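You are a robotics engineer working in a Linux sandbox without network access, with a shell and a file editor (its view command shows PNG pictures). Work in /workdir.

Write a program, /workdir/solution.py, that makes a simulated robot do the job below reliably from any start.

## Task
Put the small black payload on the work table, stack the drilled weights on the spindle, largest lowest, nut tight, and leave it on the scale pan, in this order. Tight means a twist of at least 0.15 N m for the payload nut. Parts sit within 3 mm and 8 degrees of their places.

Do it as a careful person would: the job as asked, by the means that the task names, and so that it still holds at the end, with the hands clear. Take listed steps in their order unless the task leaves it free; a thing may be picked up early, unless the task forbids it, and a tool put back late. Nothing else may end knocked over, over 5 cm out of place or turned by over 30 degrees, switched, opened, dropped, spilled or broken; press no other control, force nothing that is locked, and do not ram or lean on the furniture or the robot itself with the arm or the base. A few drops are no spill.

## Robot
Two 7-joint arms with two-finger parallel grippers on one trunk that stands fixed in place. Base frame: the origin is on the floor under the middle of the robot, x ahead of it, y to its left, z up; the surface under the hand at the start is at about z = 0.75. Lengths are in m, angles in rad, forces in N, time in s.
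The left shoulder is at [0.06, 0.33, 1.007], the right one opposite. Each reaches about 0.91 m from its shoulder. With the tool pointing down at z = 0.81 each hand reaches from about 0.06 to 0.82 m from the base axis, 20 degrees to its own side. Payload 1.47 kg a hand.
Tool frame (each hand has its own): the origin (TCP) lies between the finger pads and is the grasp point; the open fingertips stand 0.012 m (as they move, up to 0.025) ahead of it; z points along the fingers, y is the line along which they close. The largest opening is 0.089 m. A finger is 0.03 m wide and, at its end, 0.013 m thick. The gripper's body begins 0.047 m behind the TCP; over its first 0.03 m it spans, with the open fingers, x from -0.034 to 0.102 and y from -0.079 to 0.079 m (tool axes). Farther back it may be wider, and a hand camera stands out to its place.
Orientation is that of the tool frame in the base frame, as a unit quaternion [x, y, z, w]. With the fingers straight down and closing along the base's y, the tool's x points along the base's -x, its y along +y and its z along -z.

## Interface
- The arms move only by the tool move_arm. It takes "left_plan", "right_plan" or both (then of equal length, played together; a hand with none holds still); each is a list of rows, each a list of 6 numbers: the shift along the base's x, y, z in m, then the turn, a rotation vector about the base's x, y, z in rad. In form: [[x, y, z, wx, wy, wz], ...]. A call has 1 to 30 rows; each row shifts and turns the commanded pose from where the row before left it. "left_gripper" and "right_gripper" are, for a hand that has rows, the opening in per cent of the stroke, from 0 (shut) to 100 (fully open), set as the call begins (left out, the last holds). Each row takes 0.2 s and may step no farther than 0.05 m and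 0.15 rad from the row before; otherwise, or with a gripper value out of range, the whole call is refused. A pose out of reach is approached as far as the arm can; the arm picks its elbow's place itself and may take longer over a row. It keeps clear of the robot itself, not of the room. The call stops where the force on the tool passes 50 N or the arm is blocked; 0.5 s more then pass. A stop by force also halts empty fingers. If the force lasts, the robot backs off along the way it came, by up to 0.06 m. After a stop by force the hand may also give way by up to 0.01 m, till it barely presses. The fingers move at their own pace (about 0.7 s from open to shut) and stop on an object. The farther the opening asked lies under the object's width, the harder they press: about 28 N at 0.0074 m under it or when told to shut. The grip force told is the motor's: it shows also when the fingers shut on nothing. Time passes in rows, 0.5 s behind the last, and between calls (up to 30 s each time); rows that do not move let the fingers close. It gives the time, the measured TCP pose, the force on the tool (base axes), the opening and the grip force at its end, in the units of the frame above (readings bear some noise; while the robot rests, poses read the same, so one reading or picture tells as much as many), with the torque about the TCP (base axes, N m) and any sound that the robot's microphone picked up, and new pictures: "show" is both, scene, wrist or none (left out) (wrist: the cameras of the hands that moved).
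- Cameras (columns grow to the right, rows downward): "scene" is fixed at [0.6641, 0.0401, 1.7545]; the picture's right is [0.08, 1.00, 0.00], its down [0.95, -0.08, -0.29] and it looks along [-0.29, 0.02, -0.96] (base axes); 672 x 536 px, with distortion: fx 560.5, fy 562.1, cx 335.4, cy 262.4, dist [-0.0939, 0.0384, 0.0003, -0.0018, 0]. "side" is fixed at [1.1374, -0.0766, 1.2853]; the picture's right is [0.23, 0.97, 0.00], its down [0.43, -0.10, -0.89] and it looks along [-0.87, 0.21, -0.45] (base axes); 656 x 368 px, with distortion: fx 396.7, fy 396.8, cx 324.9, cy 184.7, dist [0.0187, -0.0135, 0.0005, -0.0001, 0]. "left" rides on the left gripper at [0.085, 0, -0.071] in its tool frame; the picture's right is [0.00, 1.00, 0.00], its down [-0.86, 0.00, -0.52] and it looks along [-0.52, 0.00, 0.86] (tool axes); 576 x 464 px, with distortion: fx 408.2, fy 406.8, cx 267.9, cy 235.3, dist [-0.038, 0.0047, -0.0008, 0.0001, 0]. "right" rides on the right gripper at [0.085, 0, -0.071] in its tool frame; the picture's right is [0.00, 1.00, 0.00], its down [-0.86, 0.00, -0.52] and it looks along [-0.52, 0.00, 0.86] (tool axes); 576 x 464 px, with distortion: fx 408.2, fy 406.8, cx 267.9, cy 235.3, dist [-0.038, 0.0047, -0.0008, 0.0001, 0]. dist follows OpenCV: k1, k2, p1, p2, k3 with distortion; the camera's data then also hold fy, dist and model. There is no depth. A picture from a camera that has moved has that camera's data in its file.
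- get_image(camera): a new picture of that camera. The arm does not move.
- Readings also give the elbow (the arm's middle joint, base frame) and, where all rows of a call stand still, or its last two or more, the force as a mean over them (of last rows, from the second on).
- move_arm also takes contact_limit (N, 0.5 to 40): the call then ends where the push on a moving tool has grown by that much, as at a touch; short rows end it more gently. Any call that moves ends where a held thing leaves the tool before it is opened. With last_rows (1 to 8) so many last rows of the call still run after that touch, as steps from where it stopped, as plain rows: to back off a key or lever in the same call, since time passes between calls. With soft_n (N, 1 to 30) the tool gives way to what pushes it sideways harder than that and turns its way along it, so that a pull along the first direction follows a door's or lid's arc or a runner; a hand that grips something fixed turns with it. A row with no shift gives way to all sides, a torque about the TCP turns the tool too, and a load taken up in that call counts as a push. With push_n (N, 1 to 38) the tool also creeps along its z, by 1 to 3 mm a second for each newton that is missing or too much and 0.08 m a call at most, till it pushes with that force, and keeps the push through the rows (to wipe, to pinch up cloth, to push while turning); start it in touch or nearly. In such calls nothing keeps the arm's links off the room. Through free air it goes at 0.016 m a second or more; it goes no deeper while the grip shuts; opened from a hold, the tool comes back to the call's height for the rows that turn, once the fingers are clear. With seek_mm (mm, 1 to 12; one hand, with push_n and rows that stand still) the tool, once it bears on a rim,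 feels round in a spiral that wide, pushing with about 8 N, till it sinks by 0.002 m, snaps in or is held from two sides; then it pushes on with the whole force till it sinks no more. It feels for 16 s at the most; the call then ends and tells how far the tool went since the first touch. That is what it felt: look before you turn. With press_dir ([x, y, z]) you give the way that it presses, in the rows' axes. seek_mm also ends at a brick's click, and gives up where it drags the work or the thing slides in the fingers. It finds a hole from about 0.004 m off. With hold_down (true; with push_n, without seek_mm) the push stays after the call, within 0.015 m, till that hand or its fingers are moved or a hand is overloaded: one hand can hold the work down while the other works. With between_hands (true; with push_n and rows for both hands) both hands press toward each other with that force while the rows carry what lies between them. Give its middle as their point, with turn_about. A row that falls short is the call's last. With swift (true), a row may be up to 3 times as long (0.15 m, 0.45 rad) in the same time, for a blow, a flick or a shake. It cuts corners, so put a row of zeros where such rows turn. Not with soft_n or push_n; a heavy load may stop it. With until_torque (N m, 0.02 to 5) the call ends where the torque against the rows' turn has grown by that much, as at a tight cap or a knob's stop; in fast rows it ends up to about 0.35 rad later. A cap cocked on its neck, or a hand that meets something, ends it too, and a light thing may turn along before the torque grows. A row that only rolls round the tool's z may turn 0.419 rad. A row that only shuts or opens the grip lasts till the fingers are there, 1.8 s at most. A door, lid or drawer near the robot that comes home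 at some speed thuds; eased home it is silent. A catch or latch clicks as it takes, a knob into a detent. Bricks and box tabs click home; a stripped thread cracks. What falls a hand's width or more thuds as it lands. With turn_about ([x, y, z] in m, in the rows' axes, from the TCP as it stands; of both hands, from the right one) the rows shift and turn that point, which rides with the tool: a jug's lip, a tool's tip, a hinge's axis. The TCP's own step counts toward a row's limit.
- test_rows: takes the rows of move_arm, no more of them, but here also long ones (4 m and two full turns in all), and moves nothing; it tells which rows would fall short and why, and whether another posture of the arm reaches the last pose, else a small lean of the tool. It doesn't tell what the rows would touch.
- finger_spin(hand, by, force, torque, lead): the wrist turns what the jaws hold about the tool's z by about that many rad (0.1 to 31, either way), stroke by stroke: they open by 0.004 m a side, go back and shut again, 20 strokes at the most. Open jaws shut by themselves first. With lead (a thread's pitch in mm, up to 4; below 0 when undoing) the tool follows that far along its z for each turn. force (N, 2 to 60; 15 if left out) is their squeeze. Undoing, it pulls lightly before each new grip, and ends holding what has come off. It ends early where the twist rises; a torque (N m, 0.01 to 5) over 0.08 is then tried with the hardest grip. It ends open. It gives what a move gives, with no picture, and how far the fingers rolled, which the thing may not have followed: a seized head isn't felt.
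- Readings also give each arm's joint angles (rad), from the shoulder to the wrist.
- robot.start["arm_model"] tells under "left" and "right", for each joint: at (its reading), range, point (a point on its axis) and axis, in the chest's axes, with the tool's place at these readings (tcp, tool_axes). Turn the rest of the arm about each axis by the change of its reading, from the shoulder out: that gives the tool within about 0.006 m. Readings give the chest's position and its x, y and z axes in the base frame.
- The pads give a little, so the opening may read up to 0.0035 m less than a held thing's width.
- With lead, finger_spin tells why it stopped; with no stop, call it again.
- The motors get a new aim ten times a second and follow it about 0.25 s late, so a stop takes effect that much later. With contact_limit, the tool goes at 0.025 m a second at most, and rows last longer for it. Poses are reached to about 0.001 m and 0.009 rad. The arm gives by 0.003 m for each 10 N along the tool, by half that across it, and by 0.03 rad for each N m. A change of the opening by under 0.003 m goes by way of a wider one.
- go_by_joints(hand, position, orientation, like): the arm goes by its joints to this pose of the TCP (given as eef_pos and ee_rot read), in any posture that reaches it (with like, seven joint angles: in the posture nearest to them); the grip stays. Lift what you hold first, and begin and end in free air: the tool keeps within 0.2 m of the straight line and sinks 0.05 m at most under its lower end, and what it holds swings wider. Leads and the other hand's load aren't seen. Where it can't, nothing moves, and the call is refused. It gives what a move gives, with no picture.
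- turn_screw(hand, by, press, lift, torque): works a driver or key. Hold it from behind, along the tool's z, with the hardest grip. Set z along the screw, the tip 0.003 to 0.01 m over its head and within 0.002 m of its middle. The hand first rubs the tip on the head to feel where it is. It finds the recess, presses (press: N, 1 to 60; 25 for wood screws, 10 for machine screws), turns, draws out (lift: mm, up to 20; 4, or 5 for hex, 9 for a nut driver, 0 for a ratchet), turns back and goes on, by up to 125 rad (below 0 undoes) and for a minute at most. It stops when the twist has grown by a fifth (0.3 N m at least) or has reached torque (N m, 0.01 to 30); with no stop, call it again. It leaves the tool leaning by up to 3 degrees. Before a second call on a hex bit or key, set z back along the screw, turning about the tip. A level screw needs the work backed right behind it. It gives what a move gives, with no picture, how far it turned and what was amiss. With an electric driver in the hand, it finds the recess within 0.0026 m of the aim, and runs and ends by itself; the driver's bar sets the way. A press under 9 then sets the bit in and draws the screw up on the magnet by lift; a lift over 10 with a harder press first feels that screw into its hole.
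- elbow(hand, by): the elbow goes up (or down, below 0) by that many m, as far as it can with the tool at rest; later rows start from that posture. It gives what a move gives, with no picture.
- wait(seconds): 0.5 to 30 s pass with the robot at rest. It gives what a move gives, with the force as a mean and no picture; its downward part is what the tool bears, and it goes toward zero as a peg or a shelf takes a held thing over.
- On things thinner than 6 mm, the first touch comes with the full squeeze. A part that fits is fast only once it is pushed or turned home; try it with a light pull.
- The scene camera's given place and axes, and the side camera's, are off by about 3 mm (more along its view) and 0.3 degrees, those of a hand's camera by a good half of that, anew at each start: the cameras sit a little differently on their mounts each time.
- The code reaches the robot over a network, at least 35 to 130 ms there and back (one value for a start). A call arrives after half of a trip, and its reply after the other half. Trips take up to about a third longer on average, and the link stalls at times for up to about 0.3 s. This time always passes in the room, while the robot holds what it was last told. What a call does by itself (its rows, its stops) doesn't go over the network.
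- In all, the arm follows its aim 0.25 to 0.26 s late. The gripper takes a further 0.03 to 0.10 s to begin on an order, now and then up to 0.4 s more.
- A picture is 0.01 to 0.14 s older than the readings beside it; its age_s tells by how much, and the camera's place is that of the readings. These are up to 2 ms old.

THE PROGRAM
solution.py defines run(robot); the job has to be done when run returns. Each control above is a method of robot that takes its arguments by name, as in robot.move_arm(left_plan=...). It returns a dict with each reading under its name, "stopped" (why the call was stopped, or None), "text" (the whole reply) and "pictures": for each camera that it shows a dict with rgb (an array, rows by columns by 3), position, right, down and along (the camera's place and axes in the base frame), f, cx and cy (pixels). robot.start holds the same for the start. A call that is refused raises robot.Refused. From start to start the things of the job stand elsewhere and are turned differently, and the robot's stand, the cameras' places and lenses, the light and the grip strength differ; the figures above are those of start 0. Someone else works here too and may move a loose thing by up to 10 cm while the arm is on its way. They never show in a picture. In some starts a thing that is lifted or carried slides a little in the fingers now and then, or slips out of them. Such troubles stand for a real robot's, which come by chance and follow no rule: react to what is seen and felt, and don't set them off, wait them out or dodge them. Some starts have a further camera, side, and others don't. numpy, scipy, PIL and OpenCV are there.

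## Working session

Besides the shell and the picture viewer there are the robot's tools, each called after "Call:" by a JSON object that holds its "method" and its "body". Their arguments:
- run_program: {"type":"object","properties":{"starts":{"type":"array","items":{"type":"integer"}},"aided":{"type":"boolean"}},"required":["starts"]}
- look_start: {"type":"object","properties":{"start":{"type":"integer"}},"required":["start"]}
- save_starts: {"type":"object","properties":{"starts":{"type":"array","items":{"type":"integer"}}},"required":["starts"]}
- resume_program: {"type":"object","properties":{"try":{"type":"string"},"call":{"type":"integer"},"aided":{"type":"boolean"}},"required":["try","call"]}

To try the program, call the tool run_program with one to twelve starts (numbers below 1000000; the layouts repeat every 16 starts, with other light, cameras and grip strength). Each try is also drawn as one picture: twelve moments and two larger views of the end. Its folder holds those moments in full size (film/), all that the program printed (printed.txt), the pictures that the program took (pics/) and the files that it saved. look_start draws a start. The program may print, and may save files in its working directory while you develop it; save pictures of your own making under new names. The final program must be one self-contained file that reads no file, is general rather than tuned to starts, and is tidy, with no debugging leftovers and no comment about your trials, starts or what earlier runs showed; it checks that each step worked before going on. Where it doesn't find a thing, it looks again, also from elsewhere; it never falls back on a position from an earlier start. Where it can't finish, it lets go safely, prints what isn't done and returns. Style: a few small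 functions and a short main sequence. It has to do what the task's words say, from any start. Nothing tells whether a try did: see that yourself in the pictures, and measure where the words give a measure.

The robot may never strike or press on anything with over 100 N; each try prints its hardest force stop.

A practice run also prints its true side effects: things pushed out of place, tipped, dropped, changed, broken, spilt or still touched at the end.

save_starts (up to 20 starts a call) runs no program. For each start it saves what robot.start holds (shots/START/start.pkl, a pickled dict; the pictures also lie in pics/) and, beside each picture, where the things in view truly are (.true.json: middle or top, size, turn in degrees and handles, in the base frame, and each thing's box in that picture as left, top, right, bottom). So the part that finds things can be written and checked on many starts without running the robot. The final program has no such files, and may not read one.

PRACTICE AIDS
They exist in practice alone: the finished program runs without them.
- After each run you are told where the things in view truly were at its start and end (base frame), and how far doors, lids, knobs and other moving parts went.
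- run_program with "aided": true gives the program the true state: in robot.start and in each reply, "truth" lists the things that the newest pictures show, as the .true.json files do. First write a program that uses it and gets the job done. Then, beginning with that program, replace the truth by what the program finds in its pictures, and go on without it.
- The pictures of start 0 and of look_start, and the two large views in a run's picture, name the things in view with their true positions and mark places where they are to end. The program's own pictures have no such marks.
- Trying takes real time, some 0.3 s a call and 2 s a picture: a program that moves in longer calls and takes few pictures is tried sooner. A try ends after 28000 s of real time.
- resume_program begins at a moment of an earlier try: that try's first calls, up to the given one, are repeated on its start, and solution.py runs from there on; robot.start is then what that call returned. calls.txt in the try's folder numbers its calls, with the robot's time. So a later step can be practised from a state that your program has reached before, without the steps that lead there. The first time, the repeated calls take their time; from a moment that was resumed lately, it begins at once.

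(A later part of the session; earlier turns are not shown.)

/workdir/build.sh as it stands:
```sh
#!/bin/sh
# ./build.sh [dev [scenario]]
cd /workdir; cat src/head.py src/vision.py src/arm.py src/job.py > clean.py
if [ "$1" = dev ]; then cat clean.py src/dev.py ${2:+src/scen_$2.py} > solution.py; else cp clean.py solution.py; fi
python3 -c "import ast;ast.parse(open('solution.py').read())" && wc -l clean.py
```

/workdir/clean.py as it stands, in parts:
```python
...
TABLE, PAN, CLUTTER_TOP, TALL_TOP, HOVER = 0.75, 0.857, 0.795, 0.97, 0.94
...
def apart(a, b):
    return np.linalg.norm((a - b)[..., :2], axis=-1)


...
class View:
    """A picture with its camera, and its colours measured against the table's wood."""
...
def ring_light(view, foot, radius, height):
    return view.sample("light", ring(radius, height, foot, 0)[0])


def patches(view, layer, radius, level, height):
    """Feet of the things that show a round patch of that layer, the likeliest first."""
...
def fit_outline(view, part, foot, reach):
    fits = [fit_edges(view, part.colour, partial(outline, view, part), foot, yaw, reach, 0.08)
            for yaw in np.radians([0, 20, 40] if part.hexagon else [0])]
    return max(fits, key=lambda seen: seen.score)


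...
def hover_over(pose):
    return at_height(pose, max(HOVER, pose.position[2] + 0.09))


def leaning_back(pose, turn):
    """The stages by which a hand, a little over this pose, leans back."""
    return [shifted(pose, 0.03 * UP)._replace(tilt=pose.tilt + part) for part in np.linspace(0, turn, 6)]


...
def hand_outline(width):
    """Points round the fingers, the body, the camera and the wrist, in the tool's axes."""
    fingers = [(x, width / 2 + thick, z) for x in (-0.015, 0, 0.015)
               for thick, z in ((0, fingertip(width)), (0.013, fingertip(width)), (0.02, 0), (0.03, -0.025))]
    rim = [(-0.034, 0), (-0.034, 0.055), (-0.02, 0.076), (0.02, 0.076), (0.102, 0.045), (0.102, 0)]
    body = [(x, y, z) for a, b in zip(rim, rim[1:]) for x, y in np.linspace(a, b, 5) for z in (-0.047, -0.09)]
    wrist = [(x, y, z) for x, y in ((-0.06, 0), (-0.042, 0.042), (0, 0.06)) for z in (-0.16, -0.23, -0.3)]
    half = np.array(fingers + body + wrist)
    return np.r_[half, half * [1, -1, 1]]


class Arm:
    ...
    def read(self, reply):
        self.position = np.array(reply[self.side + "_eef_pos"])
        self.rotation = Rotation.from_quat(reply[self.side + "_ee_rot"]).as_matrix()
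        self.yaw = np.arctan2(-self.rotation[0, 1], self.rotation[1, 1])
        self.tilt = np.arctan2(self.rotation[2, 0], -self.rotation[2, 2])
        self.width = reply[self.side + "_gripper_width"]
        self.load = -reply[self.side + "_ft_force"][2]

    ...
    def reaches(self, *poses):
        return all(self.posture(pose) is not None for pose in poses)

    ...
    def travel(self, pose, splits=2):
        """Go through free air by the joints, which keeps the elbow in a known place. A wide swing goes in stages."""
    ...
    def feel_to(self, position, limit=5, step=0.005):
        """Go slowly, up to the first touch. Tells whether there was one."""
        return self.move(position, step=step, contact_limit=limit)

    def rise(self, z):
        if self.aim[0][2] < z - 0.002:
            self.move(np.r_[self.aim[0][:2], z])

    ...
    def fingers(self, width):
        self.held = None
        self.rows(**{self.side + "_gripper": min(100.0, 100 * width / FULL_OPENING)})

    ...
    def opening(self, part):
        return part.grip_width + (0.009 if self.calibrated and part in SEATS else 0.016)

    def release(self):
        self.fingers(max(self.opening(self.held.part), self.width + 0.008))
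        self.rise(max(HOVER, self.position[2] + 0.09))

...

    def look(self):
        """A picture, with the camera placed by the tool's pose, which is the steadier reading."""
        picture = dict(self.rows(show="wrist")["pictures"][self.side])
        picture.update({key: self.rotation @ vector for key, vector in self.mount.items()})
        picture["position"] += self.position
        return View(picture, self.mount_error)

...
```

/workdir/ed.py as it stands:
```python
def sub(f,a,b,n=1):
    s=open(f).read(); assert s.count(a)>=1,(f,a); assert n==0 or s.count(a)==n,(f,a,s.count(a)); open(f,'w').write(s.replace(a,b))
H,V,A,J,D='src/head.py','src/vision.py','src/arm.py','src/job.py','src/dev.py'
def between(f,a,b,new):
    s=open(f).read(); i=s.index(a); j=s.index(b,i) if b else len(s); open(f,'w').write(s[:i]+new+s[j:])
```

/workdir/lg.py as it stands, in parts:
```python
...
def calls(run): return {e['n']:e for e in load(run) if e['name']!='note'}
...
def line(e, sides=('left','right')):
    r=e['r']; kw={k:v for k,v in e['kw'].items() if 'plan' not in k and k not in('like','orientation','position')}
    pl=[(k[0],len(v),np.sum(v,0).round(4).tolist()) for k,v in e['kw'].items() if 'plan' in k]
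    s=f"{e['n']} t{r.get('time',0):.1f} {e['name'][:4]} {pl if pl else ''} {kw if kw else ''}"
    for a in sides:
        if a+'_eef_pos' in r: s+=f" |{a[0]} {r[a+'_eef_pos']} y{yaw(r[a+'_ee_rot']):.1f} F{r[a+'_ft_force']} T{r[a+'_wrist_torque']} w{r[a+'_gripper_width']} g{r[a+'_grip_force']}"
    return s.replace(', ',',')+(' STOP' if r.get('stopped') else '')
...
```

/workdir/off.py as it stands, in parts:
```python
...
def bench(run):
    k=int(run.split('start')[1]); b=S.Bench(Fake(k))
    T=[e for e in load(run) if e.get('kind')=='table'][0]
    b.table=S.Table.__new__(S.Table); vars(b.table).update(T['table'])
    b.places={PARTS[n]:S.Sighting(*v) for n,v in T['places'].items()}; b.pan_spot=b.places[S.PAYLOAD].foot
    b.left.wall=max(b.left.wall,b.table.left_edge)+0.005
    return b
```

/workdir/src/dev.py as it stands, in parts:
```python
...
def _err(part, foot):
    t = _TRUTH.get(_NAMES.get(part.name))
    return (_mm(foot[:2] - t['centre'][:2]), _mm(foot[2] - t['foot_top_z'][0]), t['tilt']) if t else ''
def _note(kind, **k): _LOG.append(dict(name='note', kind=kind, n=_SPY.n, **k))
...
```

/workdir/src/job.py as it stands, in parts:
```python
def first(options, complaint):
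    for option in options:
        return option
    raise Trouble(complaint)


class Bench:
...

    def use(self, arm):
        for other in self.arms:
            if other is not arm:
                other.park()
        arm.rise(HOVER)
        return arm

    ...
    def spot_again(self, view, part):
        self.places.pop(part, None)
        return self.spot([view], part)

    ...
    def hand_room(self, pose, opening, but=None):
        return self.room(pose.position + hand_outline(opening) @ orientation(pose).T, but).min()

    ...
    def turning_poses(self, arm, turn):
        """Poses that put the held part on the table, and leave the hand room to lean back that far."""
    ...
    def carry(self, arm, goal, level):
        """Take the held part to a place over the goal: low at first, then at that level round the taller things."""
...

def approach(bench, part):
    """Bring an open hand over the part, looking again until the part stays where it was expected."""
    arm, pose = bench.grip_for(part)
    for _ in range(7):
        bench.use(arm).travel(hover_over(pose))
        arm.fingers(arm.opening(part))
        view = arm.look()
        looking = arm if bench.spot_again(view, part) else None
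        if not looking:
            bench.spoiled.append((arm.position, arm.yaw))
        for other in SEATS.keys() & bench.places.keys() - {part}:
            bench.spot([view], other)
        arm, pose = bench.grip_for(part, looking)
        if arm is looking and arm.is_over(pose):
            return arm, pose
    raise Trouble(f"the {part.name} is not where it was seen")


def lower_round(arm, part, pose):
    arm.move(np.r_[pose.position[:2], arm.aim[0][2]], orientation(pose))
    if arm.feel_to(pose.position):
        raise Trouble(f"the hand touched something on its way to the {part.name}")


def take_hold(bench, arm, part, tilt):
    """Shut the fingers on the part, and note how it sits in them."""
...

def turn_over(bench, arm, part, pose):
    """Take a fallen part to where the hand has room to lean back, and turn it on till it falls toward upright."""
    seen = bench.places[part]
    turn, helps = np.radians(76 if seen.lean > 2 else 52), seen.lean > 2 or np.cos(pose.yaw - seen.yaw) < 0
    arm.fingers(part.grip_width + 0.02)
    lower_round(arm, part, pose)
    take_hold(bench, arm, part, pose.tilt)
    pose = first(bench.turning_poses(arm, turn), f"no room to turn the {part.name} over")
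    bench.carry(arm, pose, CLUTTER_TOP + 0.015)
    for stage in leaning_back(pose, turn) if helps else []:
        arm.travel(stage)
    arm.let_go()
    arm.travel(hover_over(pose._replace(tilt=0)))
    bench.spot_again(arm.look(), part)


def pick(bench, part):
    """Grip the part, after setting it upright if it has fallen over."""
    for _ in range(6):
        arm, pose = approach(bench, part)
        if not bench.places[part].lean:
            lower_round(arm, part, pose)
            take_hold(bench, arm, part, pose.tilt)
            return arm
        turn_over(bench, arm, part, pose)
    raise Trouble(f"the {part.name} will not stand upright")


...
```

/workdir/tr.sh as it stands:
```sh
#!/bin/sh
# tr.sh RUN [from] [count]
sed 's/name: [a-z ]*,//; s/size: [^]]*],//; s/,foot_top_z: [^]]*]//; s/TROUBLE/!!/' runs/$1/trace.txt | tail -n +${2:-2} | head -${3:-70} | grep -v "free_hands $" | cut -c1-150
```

Call:
{"method": "run_program", "body": {"starts": [15,9], "aided": true}}

```text
start 15: the program ran to its end; ended at 1103 s after 527 calls; force stops 0; side effects: none; picture: runs/026_start15/film.png
truly, at the start (base frame, m): small black payload middle [0.508, 0.28, 0.875], turned 10.0 degrees; work table top [0.657, -0.1, 0.75], turned 0.0 degrees; scale pan top [0.511, 0.284, 0.857], turned 2.0 degrees; payload spindle middle [0.261, 0.047, 0.785], turned -88.0 degrees; large drilled weight middle [0.362, 0.057, 0.76], turned -53.0 degrees; medium drilled weight middle [0.541, 0.066, 0.758], turned -61.0 degrees; small drilled weight middle [0.647, 0.141, 0.756], turned -14.0 degrees; payload nut middle [0.448, 0.037, 0.757], turned 167.0 degrees; two kilo iron weight middle [0.396, 0.275, 0.879], turned 38.0 degrees; steel scale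 pan middle [0.455, 0.283, 0.851], turned 2.0 degrees; scale power switch middle [0.339, 0.243, 0.805], turned to 12.0 degrees (shut -12.0, open 12.0); five hundred gram iron weight middle [0.396, -0.078, 0.769], turned -6.0 degrees; bench scale middle [0.456, 0.256, 0.802], turned 2.0 degrees; one kilo iron weight middle [0.3, -0.086, 0.773], turned 4.0 degrees; two hundred gram iron weight middle [0.468, -0.11, 0.766], turned 10.0 degrees; zero key middle [0.504, 0.154, 0.821], slid to -0.0 (shut 0.0, open 0.001)
truly, at the end (base frame, m): small black payload middle [0.688, 0.212, 0.768], turned 145.0 degrees; work table top [0.657, -0.1, 0.75], turned 0.0 degrees; scale pan top [0.511, 0.285, 0.857], turned 2.0 degrees; payload spindle middle [0.261, 0.047, 0.785], turned -88.0 degrees; large drilled weight middle [0.243, 0.158, 0.76], turned 156.0 degrees; medium drilled weight middle [0.671, 0.299, 0.766], turned 74.0 degrees; small drilled weight middle [0.69, 0.073, 0.756], turned -131.0 degrees; payload nut middle [0.642, 0.074, 0.757], turned -21.0 degrees; unit key middle [0.54, 0.155, 0.821], slid to -0.0 (shut 0.0, open 0.001); cal key middle [0.535, 0.14, 0.809], slid to -0.0 (shut 0.0, open 0.001); tare key middle [0.522, 0.154, 0.821], slid to -0.0 (shut 0.0, open 0.001); memory plus key middle [0.517, 0.139, 0.809], slid to -0.0 (shut 0.0, open 0.001); zero key middle [0.504, 0.154, 0.821], slid to -0.0 (shut 0.0, open 0.001); pieces key middle [0.499, 0.139, 0.809], slid to -0.0 (shut 0.0, open 0.001); weight case lid middle [0.7, -0.11, 0.8], turned to -0.0 degrees (shut 0.0, open 105.0); lid middle [0.27, -0.435, 0.96], turned -55.0 degrees
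truly, parts that move: scale power switch turns from -12 (shut) to 12 (open) degrees: 12 at the start, 12 to 12 on the way, 12 at the end; zero key slides from 0 (shut) to 1 (open) mm: -0 at the start, -0 to -0 on the way, -0 at the end; tare key slides from 0 (shut) to 1 (open) mm: -0 at the start, -0 to -0 on the way, -0 at the end; unit key slides from 0 (shut) to 1 (open) mm: -0 at the start, -0 to -0 on the way, -0 at the end; pieces key slides from 0 (shut) to 1 (open) mm: -0 at the start, -0 to -0 on the way, -0 at the end; memory plus key slides from 0 (shut) to 1 (open) mm: -0 at the start, -0 to -0 on the way, -0 at the end; cal key slides from 0 (shut) to 1 (open) mm: -0 at the start, -0 to -0 on the way, -0 at the end; weight case lid turns from 0 (shut) to 105 (open) degrees: -0 at the start, -0 to -0 on the way, -0 at the end
Could not lay payload: a place is out of the left arm's reach.
Could not free: the payload does not stand where it was put.
Could not lay large weight: the hand touched something on its way to the large weight.
Could not lay medium weight: the hand touched something on its way to the medium weight.
Could not right medium weight: the medium weight will not stand upright.
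Could not right medium weight: the medium weight will not stand upright.
Could not lay small weight: a place is out of the left arm's reach.
Could not lay nut: the hand touched something on its way to the nut.

start 9: the program ran to its end; ended at 931 s after 421 calls; force stops 0; side effects: none; picture: runs/026_start9/film.png
truly, at the start (base frame, m): small black payload middle [0.625, 0.194, 0.875], turned -9.0 degrees; work table top [0.707, -0.2, 0.75], turned 0.0 degrees; scale pan top [0.63, 0.197, 0.857], turned -17.0 degrees; payload spindle middle [0.332, 0.033, 0.785], turned -41.0 degrees; large drilled weight middle [0.384, -0.064, 0.76], turned 60.0 degrees; medium drilled weight middle [0.49, -0.039, 0.758], turned -80.0 degrees; small drilled weight middle [0.565, -0.042, 0.756], turned -20.0 degrees; payload nut middle [0.663, -0.09, 0.757], turned 139.0 degrees; one kilo iron weight middle [0.35, -0.186, 0.773], turned 4.0 degrees; two kilo iron weight middle [0.518, 0.225, 0.879], turned 19.0 degrees; five hundred gram iron weight middle [0.446, -0.178, 0.769], turned -6.0 degrees; wooden weight tray middle [0.44, -0.185, 0.758], turned 0.0 degrees; two hundred gram iron weight middle [0.518, -0.21, 0.766], turned 10.0 degrees; hundred gram iron weight middle [0.518, -0.156, 0.764], turned -12.0 degrees; lid middle [0.32, -0.535, 0.96], turned -55.0 degrees; scale power switch middle [0.453, 0.214, 0.805], turned to 12.0 degrees (shut -12.0, open 12.0)
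truly, at the end (base frame, m): small black payload middle [0.351, 0.238, 0.768], turned -146.0 degrees; scale pan top [0.63, 0.197, 0.857], turned -17.0 degrees; payload spindle middle [0.332, 0.033, 0.785], turned -41.0 degrees; large drilled weight middle [0.31, 0.178, 0.76], turned -148.0 degrees; medium drilled weight middle [0.439, -0.038, 0.758], turned 160.0 degrees; small drilled weight middle [0.539, -0.055, 0.756], turned 110.0 degrees; payload nut middle [0.288, -0.079, 0.757], turned 66.0 degrees; one kilo iron weight middle [0.35, -0.186, 0.773], turned 4.0 degrees; five hundred gram iron weight middle [0.446, -0.178, 0.769], turned -6.0 degrees; lid middle [0.32, -0.535, 0.96], turned -55.0 degrees; wooden weight tray middle [0.44, -0.185, 0.758], turned 0.0 degrees; hundred gram iron weight middle [0.518, -0.156, 0.764], turned -12.0 degrees; two hundred gram iron weight middle [0.518, -0.21, 0.766], turned 10.0 degrees; steel weighing bowl middle [0.35, -0.35, 0.774], turned 0.0 degrees; fifty gram iron weight middle [0.562, -0.178, 0.762], turned 20.0 degrees; pieces key middle [0.571, 0.063, 0.809], slid to -0.0 (shut 0.0, open 0.001)
truly, parts that move: scale power switch turns from -12 (shut) to 12 (open) degrees: 12 at the start, 12 to 12 on the way, 12 at the end; zero key slides from 0 (shut) to 1 (open) mm: -0 at the start, -0 to -0 on the way, -0 at the end; unit key slides from 0 (shut) to 1 (open) mm: -0 at the start, -0 to -0 on the way, -0 at the end; tare key slides from 0 (shut) to 1 (open) mm: -0 at the start, -0 to -0 on the way, -0 at the end; pieces key slides from 0 (shut) to 1 (open) mm: -0 at the start, -0 to -0 on the way, -0 at the end; memory plus key slides from 0 (shut) to 1 (open) mm: -0 at the start, -0 to -0 on the way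, -0 at the end; cal key slides from 0 (shut) to 1 (open) mm: -0 at the start, -0 to -0 on the way, -0 at the end; weight case lid turns from 0 (shut) to 105 (open) degrees: -0 at the start, -0 to -0 on the way, -0 at the end
Could not lay payload: a place is out of the left arm's reach.
Could not lay large weight: a place is out of the left arm's reach.
```

```bash
cd /workdir && for s in 15 9; do echo "#### $s"; ./tr.sh 026_start$s 7 200 | grep -v "skim\|take_hold\|put_on_table\|free_hands\|--$" | sed 's/,room,\([-0-9.]*\).*,lean/ r\1 lean/; s/turned[^,]*,//; s/centre: //; s/,yaw/ y/; s/approach/ap/; s/ t[0-9]* / /; s/0\.\([0-9]\)/.\1/g; s/turn_over/TO/' | cut -c1-80; done
```

```text
#### 15
===== payload
28 ap (pay,l,([.655,.286,.776]) y,190,tilt,0 r4.0 lean,0,(1.38))
48 TO ((1.4),{[.691,.241,.773] y: -137.0,tilt: 82})
51 ap (pay,l,([.687,.243,.779]) y,299,tilt,-16 r16.0 lean,82,(.57))
58 TO !! a place is out of the left arms reach
68 ap (pay,l,([.693,.228,.779]) y,280,tilt,-16 r4.0 lean,82,(.56))
  ! 83 move_arm stopped in row 10 (left hand): the arm was blocked (hand on some
  ! 84 move_arm None [(the left wrist leant on something,up to 6 N,)]
87 TO (.0,{[.687,.211,.768] y: 145.0,tilt: 0})
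90 ap (pay,l,([.69 ,.212,.776]) y,145,tilt,0 r2.7 lean,0,(1.4))
   end {[.688,.212,.768] y: 145.0,tilt: 0}
===== large weight
100 ap (lar,l,([.367,.056,.778]) y,127,tilt,-8 r4.0 lean,0,(.7))
120 TO ((1.4),{[.649,.082,.771] y: 136.0,tilt: 82})
123 ap (lar,l,([.644,.083,.779]) y,212,tilt,-16 r11.7 lean,82,(.7))
127 TO !! the hand touched something on its way to the large weight
132 ap (lar,l,([.644,.083,.779]) y,212,tilt,-16 r12.3 lean,82,(.72))
  ! 143 move_arm None [(left hand out of reach,aped as far as the arm can,row 4 
145 TO ((1.4),{[.651,.062,.771] y: 78.0,tilt: 82})
REFUSED go_by_joints it found no way there; nothing moved
151 ap (lar,r,([.641,.069,.779]) y,333,tilt,-16 r-32.0 lean,82,(.77))
170 TO (.0,{[.241,.156,.76] y: 157.0,tilt: 0})
173 ap (lar,r,([.241,.158,.776]) y,336,tilt,0 r19.6 lean,0,(.81))
   end {[.243,.158,.76] y: 156.0,tilt: 0}
===== medium weight
184 ap (med,r,([.543,.062,.779]) y,119,tilt,-8 r12.0 lean,0,(.78))
205 TO ((1.4),{[.654,.082,.766] y: 111.0,tilt: 83})
208 ap (med,l,([.648,.081,.781]) y,213,tilt,-16 r1.7 lean,83,(.67))
212 TO !! the hand touched something on its way to the medium weight
217 ap (med,l,([.658,.088,.781]) y,214,tilt,-16 r13.2 lean,83,(.68))
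230 TO ((1.4),{[.671,.298,.766] y: 73.0,tilt: 83})
233 ap (med,l,([.672,.301,.781]) y,175,tilt,-16 r15.9 lean,83,(.84))
245 TO ((1.4),{[.673,.3,.766] y: 74.0,tilt: 83})
248 ap (med,l,([.674,.302,.781]) y,176,tilt,-16 r17.1 lean,83,(.85))
260 TO ((1.4),{[.673,.299,.766] y: 74.0,tilt: 83})
263 ap (med,l,([.674,.302,.781]) y,176,tilt,-16 r17.0 lean,83,(.85))
275 TO ((1.4),{[.672,.3,.766] y: 74.0,tilt: 83})
278 ap (med,l,([.673,.302,.781]) y,176,tilt,-16 r17.3 lean,83,(.85))
290 TO ((1.4),{[.673,.3,.766] y: 74.0,tilt: 83})
293 ap (med,l,([.674,.303,.781]) y,176,tilt,-16 r17.6 lean,83,(.82))
305 TO ((1.4),{[.672,.3,.766] y: 72.0,tilt: 83})
309 ap (med,l,([.673,.303,.781]) y,174,tilt,-16 r18.1 lean,83,(.88))
321 TO ((1.4),{[.671,.299,.766] y: 73.0,tilt: 83})
324 ap (med,l,([.672,.302,.781]) y,175,tilt,-16 r16.7 lean,83,(.85))
336 TO ((1.4),{[.672,.299,.766] y: 73.0,tilt: 83})
339 ap (med,l,([.673,.302,.781]) y,175,tilt,-16 r16.8 lean,83,(.84))
351 TO ((1.4),{[.672,.3,.766] y: 73.0,tilt: 83})
354 ap (med,l,([.673,.303,.781]) y,175,tilt,-16 r17.9 lean,83,(.86))
366 TO ((1.4),{[.672,.3,.766] y: 73.0,tilt: 83})
369 ap (med,l,([.674,.302,.781]) y,174,tilt,-16 r17.2 lean,83,(.84))
381 TO ((1.4),{[.672,.298,.766] y: 74.0,tilt: 83})
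384 ap (med,l,([.673,.301,.781]) y,176,tilt,-16 r16.3 lean,83,(.83))
396 TO ((1.4),{[.671,.299,.766] y: 74.0,tilt: 83})
   end {[.671,.299,.766] y: 74.0,tilt: 83}
===== small weight
400 ap (sma,l,([.641,.152,.778]) y,162,tilt,0 r8.2 lean,0,(.7))
420 TO (.0,{[.693,.079,.756] y: -131.0,tilt: 0})
423 ap (sma,l,([.696,.079,.778]) y,109,tilt,0 r33.0 lean,0,(.79))
REFUSED go_by_joints it found no way there; nothing moved
431 TO !! a place is out of the left arms reach
441 ap (sma,l,([.688,.072,.778]) y,49,tilt,0 r43.1 lean,0,(.69))
   end {[.69,.073,.756] y: -131.0,tilt: 0}
===== nut
452 ap (nut,l,([.45 ,.036,.778]) y,60,tilt,0 r2.0 lean,0,(.84))
472 TO (False,{[.661,.073,.763] y: -56.0,tilt: 90})
486 ap (nut,l,([.647,.059,.781]) y,38,tilt,-16 r5.6 lean,90,(.63))
490 TO !! the hand touched something on its way to the nut
498 ap (nut,l,([.647,.058,.781]) y,39,tilt,-16 r5.1 lean,90,(.66))
516 TO (.0,{[.641,.071,.757] y: -21.0,tilt: 0})
519 ap (nut,l,([.642,.073,.778]) y,160,tilt,0 r13.3 lean,0,(.73))
   end {[.642,.074,.757] y: -21.0,tilt: 0}
cpu 195
#### 9
===== payload
29 ap (pay,l,([.394,.278,.776]) y,311,tilt,0 r17.9 lean,0,(1.29))
  ! 47 move_arm None [(the left forearm leant on something,up to 34 N,)]
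47 TO !! a place is out of the left arms reach
  ! 48 move_arm None [(the left forearm leant on something,up to 34 N,)]
  ! 49 go_by_joints None [(the left forearm leant on something,up to 28 N,)]
63 ap (pay,r,([.377,.256,.779]) y,51,tilt,-16 r12.6 lean,82,(.63))
82 TO (.0,{[.348,.238,.768] y: -146.0,tilt: 0})
85 ap (pay,r,([.35 ,.239,.776]) y,274,tilt,0 r28.0 lean,0,(1.33))
   end {[.351,.238,.768] y: -146.0,tilt: 0}
===== large weight
95 ap (lar,r,([ .382,-.063, .776]) y,60,tilt,0 r14.8 lean,0,(.85))
114 TO !! a place is out of the left arms reach
130 ap (lar,r,([.287,.162,.779]) y,238,tilt,-16 r57.3 lean,82,(.75))
149 TO (.0,{[.309,.178,.76] y: -148.0,tilt: 0})
152 ap (lar,r,([.31 ,.178,.776]) y,272,tilt,0 r17.4 lean,0,(.67))
   end {[.31,.178,.76] y: -148.0,tilt: 0}
===== medium weight
163 ap (med,r,([ .491,-.038, .777]) y,340,tilt,0 r25.3 lean,0,(.66))
184 TO ((1.4),{[.374,-.004,.766] y: -95.0,tilt: 83})
187 ap (med,l,([ .388,-.011, .781]) y,164,tilt,-16 r18.0 lean,83,(.94))
206 TO (3.1,{[.439,-.036,.758] y: 4.0,tilt: 180})
209 ap (med,l,([ .449,-.036, .781]) y,190,tilt,-16 r14.4 lean,180,(.89))
228 TO ((1.4),{[.38,.005,.766] y: -93.0,tilt: 83})
231 ap (med,l,([.372,.009,.781]) y,346,tilt,-16 r1.5 lean,83,(.94))
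250 TO (.0,{[.44,-.036,.758] y: 16.0,tilt: 0})
253 ap (med,l,([ .441,-.038, .777]) y,160,tilt,0 r36.0 lean,0,(.87))
   end {[.439,-.038,.758] y: 16.0,tilt: 0}
===== small weight
264 ap (sma,l,([ .563,-.045, .778]) y,100,tilt,0 r28.3 lean,0,(.93))
284 TO ((1.4),{[.378,.011,.763] y: -89.0,tilt: 83})
287 ap (sma,l,([.395,.006,.781]) y,170,tilt,-16 r8.9 lean,82,(.9))
307 TO (3.1,{[.378,.011,.763] y: -89.0,tilt: 83})
310 ap (sma,l,([ .539,-.058, .781]) y,140,tilt,-16 r12.0 lean,180,(.94))
329 TO ((1.4),{[.382,.004,.763] y: -93.0,tilt: 83})
332 ap (sma,l,([.371,.009,.781]) y,346,tilt,-16 r8.9 lean,82,(.95))
351 TO (.0,{[.539,-.053,.756] y: 11.0,tilt: 0})
354 ap (sma,l,([ .541,-.056, .778]) y,170,tilt,0 r2.0 lean,0,(.9))
   end {[.539,-.055,.756] y: 11.0,tilt: 0}
===== nut
366 ap (nut,r,([ .662,-.091, .778]) y,160,tilt,0 r2.0 lean,0,(.9))
387 TO ((1.6),{[.374,.002,.763] y: 76.0,tilt: 90})
390 ap (nut,l,([ .39 ,-.004, .781]) y,166,tilt,-16 r17.4 lean,90,(.93))
410 TO (.0,{[.29,-.08,.757] y: 65.0,tilt: 180})
413 ap (nut,l,([ .287,-.083, .778]) y,80,tilt,0 r16.0 lean,0,(.93))
   end {[.288,-.079,.757] y: 66.0,tilt: 180}
cpu 212
```

```bash
cd /workdir && (python3 lg.py 026_start15 125 127 l; python3 lg.py 026_start15 135 136 l; python3 lg.py 026_start15 212 212 l;  python3 lg.py 026_start15 490 490 l; python3 lg.py 026_start15 82 85 l; python3 lg.py 026_start9 44 48 l) | cut -c1-190; python3 - <<'E'
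from lg import *
C=calls('026_start9')
for n in range(38,50): print(n,C[n]['r']['left_joint angles'],C[n]['r']['left_elbow'])
print(C[47]['r']['text'][-200:])
print([l for l in open('runs/026_start9/trace.txt')][0][-30:])
E
```

```text
125 t261.2 move [('l',1,[0.0,0.0,0.0,0.0,0.0,0.0])] {'left_gripper': 74.24071991001125} |l [0.6521,0.088,0.94] y212.0 F[-0.5,0.1,-0.1] T[-0.03,-0.02,0.02] w0.0656 g0.0
126 t262.1 move [('l',1,[0.0,0.0,0.0,0.0,0.0,0.0])]  |l [0.6521,0.088,0.94] y212.0 F[0.6,-0.6,0.6] T[0.0,-0.01,0.02] w0.0656 g0.0
127 t269.5 move [('l',30,[0.0,0.0,-0.1606,0.0,0.0,0.0])] {'contact_limit': 5} |l [0.6535,0.0881,0.785] y212.0 F[-0.2,0.2,0.1] T[-0.01,-0.03,-0.01] w0.0656 g0.1 STOP
135 t285.6 move [('l',30,[0.0,0.0,-0.1606,0.0,0.0,0.0])] {'contact_limit': 5} |l [0.6447,0.0828,0.7773] y212.0 F[0.2,-0.1,-0.2] T[0.04,-0.01,-0.03] w0.0654 g0.1
136 t287.1 move [('l',1,[0.0,0.0,0.0,0.0,0.0,0.0])] {'left_gripper': 0.0} |l [0.6448,0.0824,0.7778] y212.0 F[0.7,-0.7,0.6] T[0.0,-0.05,-0.01] w0.0533 g27.7
212 t440.6 move [('l',30,[0.0,0.0,-0.1594,0.0,0.0,0.0])] {'contact_limit': 5} |l [0.6647,0.0912,0.788] y213.6 F[0.3,-0.1,-0.1] T[-0.05,0.02,0.01] w0.0545 g0.1 STOP
490 t1031.8 move [('l',30,[0.0,0.0,-0.159,0.0,0.0,0.0])] {'contact_limit': 5} |l [0.6705,0.0757,0.7859] y37.7 F[0.4,0.3,1.3] T[-0.02,-0.02,0.05] w0.0456 g0.4 STOP
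82 t177.2 go_b  {'hand': 'left'} |l [0.6817,0.2163,0.8093] y169.5 F[0.4,0.3,-3.4] T[-0.01,0.0,0.02] w0.0533 g27.5
83 t179.7 move [('l',12,[0.0,0.0,-0.059,0.0,0.0,0.0])] {'contact_limit': 6} |l [0.6904,0.2085,0.7867] y169.0 F[-1.2,0.2,-3.5] T[-0.04,-0.03,-0.04] w0.0533 g28.0 STOP
84 t180.7 move [('l',1,[0.0,0.0,0.0,0.0,0.0,0.0])] {'left_gripper': 69.74128233970754} |l [0.692,0.2092,0.7895] y169.0 F[-0.2,-1.7,-0.1] T[0.01,0.0,0.02] w0.0622 g0.2
85 t182.5 move [('l',6,[0.0,0.0,0.1533,0.0,0.0,0.0])]  |l [0.6921,0.208,0.9411] y169.0 F[0.2,-0.2,-0.3] T[0.02,-0.02,-0.01] w0.0618 g0.1
44 t97.2 go_b  {'hand': 'left'} |l [0.3647,0.2656,0.8082] y226.9 F[-0.6,0.1,-2.6] T[-0.01,0.04,0.01] w0.0459 g28.2
45 t98.9 move [('l',12,[0.0,0.0,-0.0581,0.0,0.0,0.0])] {'contact_limit': 6} |l [0.3649,0.2658,0.7892] y226.9 F[0.4,-0.7,-2.8] T[0.0,0.02,0.02] w0.0459 g28.2 STOP
46 t100.0 move [('l',1,[0.0,0.0,0.0,0.0,0.0,0.0])] {'left_gripper': 69.74128233970754} |l [0.3652,0.2656,0.7895] y226.9 F[-0.1,-0.5,0.9] T[0.02,0.01,0.0] w0.0626 g0.1
47 t101.8 move [('l',6,[0.0,0.0,0.1508,0.0,0.0,0.0])]  |l [0.3635,0.2636,0.9398] y226.7 F[0.0,0.2,0.0] T[0.02,0.03,-0.03] w0.0626 g0.1
48 t102.7 move [('l',1,[0.0,0.0,0.0,0.0,0.0,0.0])] {'left_gripper': 80.53993250843644} |l [0.3641,0.2644,0.9398] y226.7 F[0.3,1.1,0.7] T[0.04,0.0,0.01] w0.0712 g0.0
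38 [0.147, -0.182, -0.066, 2.628, 0.264, 0.887, 0.712] [0.0596, 0.3362, 1.3027]
39 [0.155, -0.096, -0.065, 2.649, 0.3, 0.784, 0.674] [0.0847, 0.3318, 1.3041]
40 [0.154, -0.209, 0.052, 2.791, 0.049, 0.571, 0.986] [0.05, 0.3272, 1.3055]
41 [0.232, -0.264, 0.049, 2.878, -0.494, 0.459, 1.532] [0.0349, 0.3357, 1.3046]
42 [0.325, -0.243, 0.073, 2.876, -1.014, 0.552, 2.11] [0.0405, 0.3307, 1.3039]
43 [0.522, -0.143, 0.091, 2.848, -1.272, 0.805, 2.522] [0.0656, 0.3207, 1.3019]
44 [0.611, 0.047, 0.215, 2.794, -1.342, 1.105, 2.808] [0.1076, 0.2846, 1.297]
45 [0.607, 0.136, 0.208, 2.77, -1.388, 1.107, 2.88] [0.1294, 0.2709, 1.2901]
46 [0.607, 0.136, 0.208, 2.77, -1.388, 1.107, 2.88] [0.1294, 0.2709, 1.2901]
47 [0.653, -0.49, 0.218, 2.829, -1.042, 1.208, 2.269] [-0.0198, 0.3779, 1.2915]
48 [0.651, -0.489, 0.218, 2.831, -1.045, 1.208, 2.269] [-0.0222, 0.3791, 1.2903]
49 [0.459, -0.031, -0.108, 1.634, -0.012, 0.744, 0.012] [0.102, 0.3162, 1.3015]
rm leant on something, up to 34 N
chest position: [0.0003, -0.0011, 1.0069]
chest axes: [[1.0, 0.0, -0.0003], [0.0, 1.0, 0.001], [0.0003, -0.001, 1.0]]
hardest press of base, trunk or arm so far: 33 N
7,0.192],1.21)},edge,(0.448))
```

```bash
cd /workdir && python3 - <<'E'
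from ed import *
between(J,'''def turn_over(''','''def pick(''','''def turn_over(bench, arm, part, pose):
    """Take a fallen part to where the hand has room to lean back, and turn it till it falls toward upright.
    One that could only be gripped from the wrong end is just laid there the other way round."""
    seen = bench.places[part]
    turn, wrong_end = np.radians(76 if seen.lean > 2 else 52), seen.lean < 2 and np.cos(pose.yaw - seen.yaw) > 0
    arm.fingers(part.grip_width + 0.02)
    lower_round(arm, part, pose)
    take_hold(bench, arm, part, pose.tilt)
    poses = (pose._replace(yaw=pose.yaw + np.pi * wrong_end) for pose in bench.turning_poses(arm, turn))
    pose = first((pose for pose in poses if bench.hand_room(pose, arm.width + 0.016) > 0.005
                  and arm.reaches(pose, hover_over(pose))), f"no room to turn the {part.name} over")
    bench.carry(arm, pose, CLUTTER_TOP + 0.015)
    stages = leaning_back(pose, turn)[:1 if wrong_end else None]
    for stage in stages:
        arm.travel(stage)
    arm.let_go()
    for stage in stages[::-1] + [hover_over(pose)]:
        arm.travel(stage)
    bench.spot_again(arm.look(), part)


''')
between(A,'''    def release(self):''','''    def look(self):''','''    def open_up(self):
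        self.fingers(max(self.opening(self.held.part), self.width + 0.008))

    def release(self):
        self.open_up()
        self.rise(max(HOVER, self.position[2] + 0.09))

    def let_go(self):
        """Lower what the hand holds till it meets something, and leave it there."""
        self.feel_to(np.r_[self.aim[0][:2], TABLE], limit=6)
        self.open_up()

''')
sub(A,'for z in (-0.16, -0.23, -0.3)]','for z in -np.geomspace(0.12, 0.3, 5)]')
sub(J,'''    def use(self, arm):
        for other in self.arms:''','''    def use(self, arm):
        for other in self.arms:''')
E
./build.sh dev lay
```

```text
1070 clean.py
```

Call:
{"method": "run_program", "body": {"starts": [15,12], "aided": true}}

```text
start 15: the program ran to its end; ended at 771 s after 406 calls; force stops 0; side effects: none; picture: runs/027_start15/film.png
truly, at the start (base frame, m): small black payload middle [0.508, 0.28, 0.875], turned 10.0 degrees; work table top [0.657, -0.1, 0.75], turned 0.0 degrees; scale pan top [0.511, 0.284, 0.857], turned 2.0 degrees; payload spindle middle [0.261, 0.047, 0.785], turned -88.0 degrees; large drilled weight middle [0.362, 0.057, 0.76], turned -53.0 degrees; medium drilled weight middle [0.541, 0.066, 0.758], turned -61.0 degrees; small drilled weight middle [0.647, 0.141, 0.756], turned -14.0 degrees; payload nut middle [0.448, 0.037, 0.757], turned 167.0 degrees; two kilo iron weight middle [0.396, 0.275, 0.879], turned 38.0 degrees; steel scale pan middle [0.455, 0.283, 0.851], turned 2.0 degrees; scale power switch middle [0.339, 0.243, 0.805], turned to 12.0 degrees (shut -12.0, open 12.0); five hundred gram iron weight middle [0.396, -0.078, 0.769], turned -6.0 degrees; bench scale middle [0.456, 0.256, 0.802], turned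 2.0 degrees; one kilo iron weight middle [0.3, -0.086, 0.773], turned 4.0 degrees; two hundred gram iron weight middle [0.468, -0.11, 0.766], turned 10.0 degrees; zero key middle [0.504, 0.154, 0.821], slid to -0.0 (shut 0.0, open 0.001)
truly, at the end (base frame, m): small black payload middle [0.666, 0.322, 0.768], turned -159.0 degrees; scale pan top [0.511, 0.284, 0.857], turned 2.0 degrees; payload spindle middle [0.261, 0.047, 0.785], turned -88.0 degrees; large drilled weight middle [0.63, 0.055, 0.76], turned -174.0 degrees; medium drilled weight middle [0.727, 0.163, 0.758], turned -133.0 degrees; small drilled weight middle [0.712, 0.085, 0.756], turned 26.0 degrees; payload nut middle [0.654, 0.383, 0.757], turned 91.0 degrees; steel scale pan middle [0.455, 0.283, 0.851], turned 2.0 degrees; lid middle [0.27, -0.435, 0.96], turned -55.0 degrees; bench scale middle [0.456, 0.256, 0.802], turned 2.0 degrees; unit key middle [0.54, 0.155, 0.821], slid to -0.0 (shut 0.0, open 0.001); two kilo iron weight middle [0.396, 0.275, 0.879], turned 38.0 degrees; tare key middle [0.522, 0.154, 0.821], slid to -0.0 (shut 0.0, open 0.001); zero key middle [0.504, 0.154, 0.821], slid to -0.0 (shut 0.0, open 0.001); cal key middle [0.535, 0.14, 0.809], slid to -0.0 (shut 0.0, open 0.001); memory plus key middle [0.517, 0.139, 0.809], slid to -0.0 (shut 0.0, open 0.001)
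truly, parts that move: scale power switch turns from -12 (shut) to 12 (open) degrees: 12 at the start, 12 to 12 on the way, 12 at the end; zero key slides from 0 (shut) to 1 (open) mm: -0 at the start, -0 to -0 on the way, -0 at the end; tare key slides from 0 (shut) to 1 (open) mm: -0 at the start, -0 to -0 on the way, -0 at the end; unit key slides from 0 (shut) to 1 (open) mm: -0 at the start, -0 to -0 on the way, -0 at the end; pieces key slides from 0 (shut) to 1 (open) mm: -0 at the start, -0 to -0 on the way, -0 at the end; memory plus key slides from 0 (shut) to 1 (open) mm: -0 at the start, -0 to -0 on the way, -0 at the end; cal key slides from 0 (shut) to 1 (open) mm: -0 at the start, -0 to -0 on the way, -0 at the end; weight case lid turns from 0 (shut) to 105 (open) degrees: -0 at the start, -0 to -0 on the way, -0 at the end
Could not right payload: a place is out of the left arm's reach.
Could not free: the payload does not stand where it was put.
Could not right payload: the hand touched something on its way to the payload.
Could not lay medium weight: the hand touched something on its way to the medium weight.
Could not lay small weight: a place is out of the left arm's reach.
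Could not right nut: the nut sits badly in the fingers.
Could not right nut: the nut sits badly in the fingers.

start 12: the program ran to its end; ended at 724 s after 360 calls; force stops 0; side effects: none; picture: runs/027_start12/film.png
truly, at the start (base frame, m): small black payload middle [0.508, 0.263, 0.875], turned 7.0 degrees; work table top [0.657, -0.15, 0.75], turned 0.0 degrees; scale pan top [0.511, 0.267, 0.857], turned -1.0 degrees; payload spindle middle [0.27, 0.14, 0.785], turned -157.0 degrees; large drilled weight middle [0.463, 0.019, 0.76], turned 59.0 degrees; medium drilled weight middle [0.681, 0.003, 0.758], turned -166.0 degrees; small drilled weight middle [0.281, -0.03, 0.756], turned -173.0 degrees; payload nut middle [0.592, 0.011, 0.757], turned 19.0 degrees; two kilo iron weight middle [0.396, 0.263, 0.879], turned 35.0 degrees; steel scale pan middle [0.455, 0.268, 0.851], turned -1.0 degrees; scale power switch middle [0.337, 0.234, 0.805], turned to 12.0 degrees (shut -12.0, open 12.0); zero key middle [0.497, 0.136, 0.821], slid to -0.0 (shut 0.0, open 0.001); bench scale middle [0.455, 0.242, 0.802], turned -1.0 degrees; tare key middle [0.515, 0.136, 0.821], slid to -0.0 (shut 0.0, open 0.001); pieces key middle [0.491, 0.122, 0.809], slid to -0.0 (shut 0.0, open 0.001); unit key middle [0.533, 0.136, 0.821], slid to -0.0 (shut 0.0, open 0.001)
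truly, at the end (base frame, m): small black payload middle [0.637, 0.169, 0.768], turned 12.0 degrees; work table top [0.657, -0.15, 0.75], turned 0.0 degrees; scale pan top [0.511, 0.267, 0.857], turned -1.0 degrees; payload spindle middle [0.27, 0.14, 0.785], turned -157.0 degrees; large drilled weight middle [0.696, 0.086, 0.76], turned 160.0 degrees; medium drilled weight middle [0.698, 0.236, 0.758], turned -165.0 degrees; small drilled weight middle [0.501, -0.017, 0.756], turned -131.0 degrees; payload nut middle [0.604, 0.018, 0.757], turned 101.0 degrees; unit key middle [0.533, 0.136, 0.821], slid to -0.0 (shut 0.0, open 0.001); cal key middle [0.527, 0.121, 0.809], slid to -0.0 (shut 0.0, open 0.001); tare key middle [0.515, 0.136, 0.821], slid to -0.0 (shut 0.0, open 0.001); memory plus key middle [0.509, 0.121, 0.809], slid to -0.0 (shut 0.0, open 0.001); zero key middle [0.497, 0.136, 0.821], slid to -0.0 (shut 0.0, open 0.001); pieces key middle [0.491, 0.122, 0.809], slid to -0.0 (shut 0.0, open 0.001); weight case lid middle [0.7, -0.16, 0.8], turned to -0.0 degrees (shut 0.0, open 105.0); fifty gram iron weight middle [0.512, -0.128, 0.762], turned 20.0 degrees
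truly, parts that move: scale power switch turns from -12 (shut) to 12 (open) degrees: 12 at the start, 12 to 12 on the way, 12 at the end; zero key slides from 0 (shut) to 1 (open) mm: -0 at the start, -0 to -0 on the way, -0 at the end; tare key slides from 0 (shut) to 1 (open) mm: -0 at the start, -0 to -0 on the way, -0 at the end; pieces key slides from 0 (shut) to 1 (open) mm: -0 at the start, -0 to -0 on the way, -0 at the end; unit key slides from 0 (shut) to 1 (open) mm: -0 at the start, -0 to -0 on the way, -0 at the end; memory plus key slides from 0 (shut) to 1 (open) mm: -0 at the start, -0 to -0 on the way, -0 at the end; cal key slides from 0 (shut) to 1 (open) mm: -0 at the start, -0 to -0 on the way, -0 at the end; weight case lid turns from 0 (shut) to 105 (open) degrees: -0 at the start, -0 to -0 on the way, -0 at the end
Could not lay payload: the fingers missed the payload.
Could not lay medium weight: a place is out of the left arm's reach.
```

```bash
cd /workdir && for s in 15 12; do echo "#### $s"; ./tr.sh 027_start$s 7 200 | grep -v "skim\|take_hold\|put_on_table\|free_hands\|--$" | sed 's/,room,\([-0-9.]*\).*,lean/ r\1 lean/; s/turned[^,]*,//; s/centre: //; s/,yaw/ y/; s/approach/ap/; s/ t[0-9]* / /; s/0\.\([0-9]\)/.\1/g; s/turn_over/TO/' | cut -c1-80 | grep -B2 "!\|end"; done | grep -v "^--" | head -70
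```

```text
#### 15
83 ap (pay,l,([.707,.245,.779]) y,50,tilt,-16 r16.0 lean,82,(.68))
REFUSED go_by_joints it found no way there; nothing moved
91 TO !! a place is out of the left arms reach
125 TO (.0,{[.692,.276,.768] y: -158.0,tilt: 0})
128 ap (pay,l,([.69 ,.278,.776]) y,262,tilt,0 r4.0 lean,0,(1.31))
   end {[.692,.276,.768] y: -158.0,tilt: 0}
213 TO (.0,{[.63,.052,.76] y: -175.0,tilt: 0})
216 ap (lar,l,([.631,.055,.776]) y,186,tilt,0 r2.0 lean,0,(.6))
   end {[.63,.055,.76] y: -174.0,tilt: 0}
252 TO ((1.4),{[.681,.082,.766] y: 174.0,tilt: 83})
255 ap (med,l,([.682,.095,.781]) y,253,tilt,-16 r6.0 lean,83,(.77))
259 TO !! the hand touched something on its way to the medium weight
291 TO (.0,{[.728,.162,.758] y: -134.0,tilt: 0})
294 ap (med,l,([.726,.165,.777]) y,227,tilt,0 r4.8 lean,0,(.7))
   end {[.727,.163,.758] y: -133.0,tilt: 0}
305 ap (sma,l,([.648,.144,.778]) y,166,tilt,0 r26.6 lean,0,(.69))
REFUSED go_by_joints it found no way there; nothing moved
314 TO !! a place is out of the left arms reach
324 ap (sma,l,([.71 ,.084,.78 ]) y,206,tilt,8 r25.5 lean,0,(.68))
   end {[.712,.085,.756] y: 26.0,tilt: 0}
391 ap (nut,l,([.657,.384,.778]) y,280,tilt,0 r12.0 lean,0,(.86))
400 ap (nut,l,([.655,.384,.778]) y,280,tilt,0 r8.0 lean,0,(.86))
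   end {[.654,.383,.757] y: 92.0,tilt: 180}
#### 12
===== payload
28 ap (pay,l,([.656,.259,.776]) y,187,tilt,0 r36.0 lean,0,(1.37))
33 TO !! the fingers missed the payload
41 ap (pay,l,([.639,.169,.776]) y,192,tilt,0 r2.0 lean,0,(1.39))
   end {[.637,.169,.768] y: 12.0,tilt: 0}
131 TO (.0,{[.695,.086,.76] y: 16.0,tilt: 0})
134 ap (lar,l,([.696,.087,.776]) y,220,tilt,0 r21.8 lean,0,(.71))
   end {[.696,.086,.76] y: 16.0,tilt: 0}
145 ap (med,l,([.679,.002,.779]) y,195,tilt,8 r16.4 lean,0,(.82))
REFUSED go_by_joints it found no way there; nothing moved
154 TO !! a place is out of the left arms reach
164 ap (med,l,([.698,.237,.777]) y,255,tilt,0 r4.1 lean,0,(.62))
   end {[.698,.236,.758] y: -165.0,tilt: 0}
282 TO (.0,{[.501,-.016,.756] y: -13.0,tilt: 0})
285 ap (sma,l,([ .501,-.017, .778]) y,110,tilt,0 r24.0 lean,0,(.97))
   end {[.501,-.017,.756] y: -131.0,tilt: 0}
349 TO (.0,{[.603,.019,.757] y: 101.0,tilt: 180})
352 ap (nut,l,([.605,.018,.778]) y,180,tilt,0 r17.0 lean,0,(.85))
   end {[.604,.018,.757] y: 101.0,tilt: 180}
```

```bash
cd /workdir && cat > t_thr.py <<'E'
import sys, collections; from lg import *
import clean as S
names={S.LARGE:'large drilled weight',S.MEDIUM:'medium drilled weight',S.SMALL:'small drilled weight',S.NUT:'payload nut',S.SPINDLE:'payload spindle'}
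T=collections.defaultdict(list); F=collections.defaultdict(list)
for run in sys.argv[1:]:
    C=calls(run); k=0
    for n,e in C.items():
        if not e['pics'] or not e['truth'] or n>170: continue
        cam=list(e['pics'])[0]
        if cam!='scene' and e['r'][cam+'_gripper_width']<0.048 and e['r'][cam+'_grip_force']>5: continue
        v=S.View(pic(e))
        for part,nm in names.items():
            t=e['truth'].get(nm)
            for foot in S.patches(v, part.colour, part.radius, S.TABLE, 0.7*part.height+0.3*part.low):
                s=S.fit_outline(v,part,foot,max(0.006,part.radius/4))
                mid,ar=(np.median(S.ring_light(v,s.foot,r,part.height-0.001)) for r in (0.0015,0.0065))
                ok=(ar>0.36 if part is S.SPINDLE else mid<0.8*ar) and abs(s.misfit)<0.0012
                if t and S.apart(s.foot,np.array(t['centre']))<0.012:
                    if cam!='scene' and S.apart(s.foot,np.array(e['r'][cam+'_eef_pos']))<0.02 and t['foot_top_z'][0]<0.752 and t['tilt']<5 and not(part is S.SPINDLE and n>80): T[part.name].append((int(100*s.score)*(1 if ok else -1),run[-2:],n))
                elif ok and s.score>0.4: F[part.name].append((int(100*s.score),run[-2:],n,s.foot[:2].round(2).tolist()))
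for k in T: print(k,len(T[k]),'T',str(sorted(T[k])[:7]).replace(' ','').replace("'",''),'\n   F',len(F[k]),str(sorted(F[k])[::-1][:5]).replace(' ','').replace("'",''))
E
(python3 t_thr.py 022_start{2,3,9,10,5} > /tmp/a.txt & python3 t_thr.py 022_start{12,14,15} 027_start15 027_start12 > /tmp/b.txt; wait); cat /tmp/a.txt /tmp/b.txt
```

```text
large weight 5 T [(72,10,67),(72,t3,53),(85,t9,54),(89,t2,76),(92,10,70)] 
   F 3 [(45,t3,134,[0.35,0.08]),(41,10,111,[0.56,-0.08]),(40,t3,11,[0.43,-0.02])]
medium weight 5 T [(76,10,88),(80,t2,95),(81,t3,71),(89,t2,106),(89,t9,73)] 
   F 21 [(57,t9,92,[0.56,-0.04]),(52,t2,138,[0.58,0.07]),(52,t2,47,[0.58,0.07]),(52,10,118,[0.57,0.07]),(51,t2,146,[0.72,-0.1])]
small weight 9 T [(-52,t2,129),(-41,10,108),(66,10,122),(75,t3,9),(79,t3,91),(81,t2,143),(89,t2,146)] 
   F 19 [(61,t5,9,[0.62,0.15]),(49,t5,133,[0.87,0.28]),(49,t5,119,[0.87,0.28]),(49,t5,91,[0.87,0.28]),(49,t5,77,[0.87,0.28])]
nut 5 T [(78,10,145),(85,10,156),(86,t2,164),(90,t3,110),(94,t9,111)] 
   F 0 []
spindle 3 T [(81,10,39),(86,10,28),(92,t5,29)] 
   F 12 [(56,t3,139,[0.66,0.27]),(52,t5,150,[0.31,0.1]),(45,10,118,[0.74,0.23]),(43,t5,127,[0.33,0.18]),(42,t5,156,[0.33,0.18])]
spindle 2 T [(88,12,28),(92,12,39)] 
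   F 9 [(57,15,144,[0.65,0.29]),(52,12,12,[0.57,-0.3]),(51,12,12,[0.57,-0.3]),(46,14,12,[0.62,-0.2]),(45,15,145,[0.46,0.14])]
large weight 9 T [(63,14,56),(65,14,66),(67,12,131),(70,15,135),(71,12,134),(71,12,142),(82,15,55)] 
   F 5 [(51,12,146,[0.46,0.13]),(46,12,12,[0.5,0.13]),(46,12,12,[0.5,0.13]),(45,12,12,[0.52,0.13]),(43,14,23,[0.47,0.21])]
medium weight 6 T [(61,12,164),(67,12,161),(75,14,83),(80,15,73),(81,12,145),(82,12,86)] 
   F 12 [(54,12,11,[0.47,0.12]),(53,12,11,[0.47,0.12]),(47,15,145,[0.32,0.28]),(47,15,12,[0.32,0.28]),(47,15,12,[0.32,0.28])]
small weight 4 T [(67,14,22),(71,15,93),(74,14,102),(97,12,109)] 
   F 24 [(58,14,22,[0.54,0.11]),(57,14,11,[0.54,0.11]),(56,15,12,[0.61,0.2]),(55,15,12,[0.61,0.2]),(54,14,83,[0.54,0.1])]
nut 3 T [(85,14,121),(89,12,127),(90,15,117)] 
   F 4 [(64,15,145,[0.24,0.05]),(41,15,12,[0.54,-0.25]),(41,15,12,[0.54,-0.25]),(40,15,145,[0.54,-0.25])]
```

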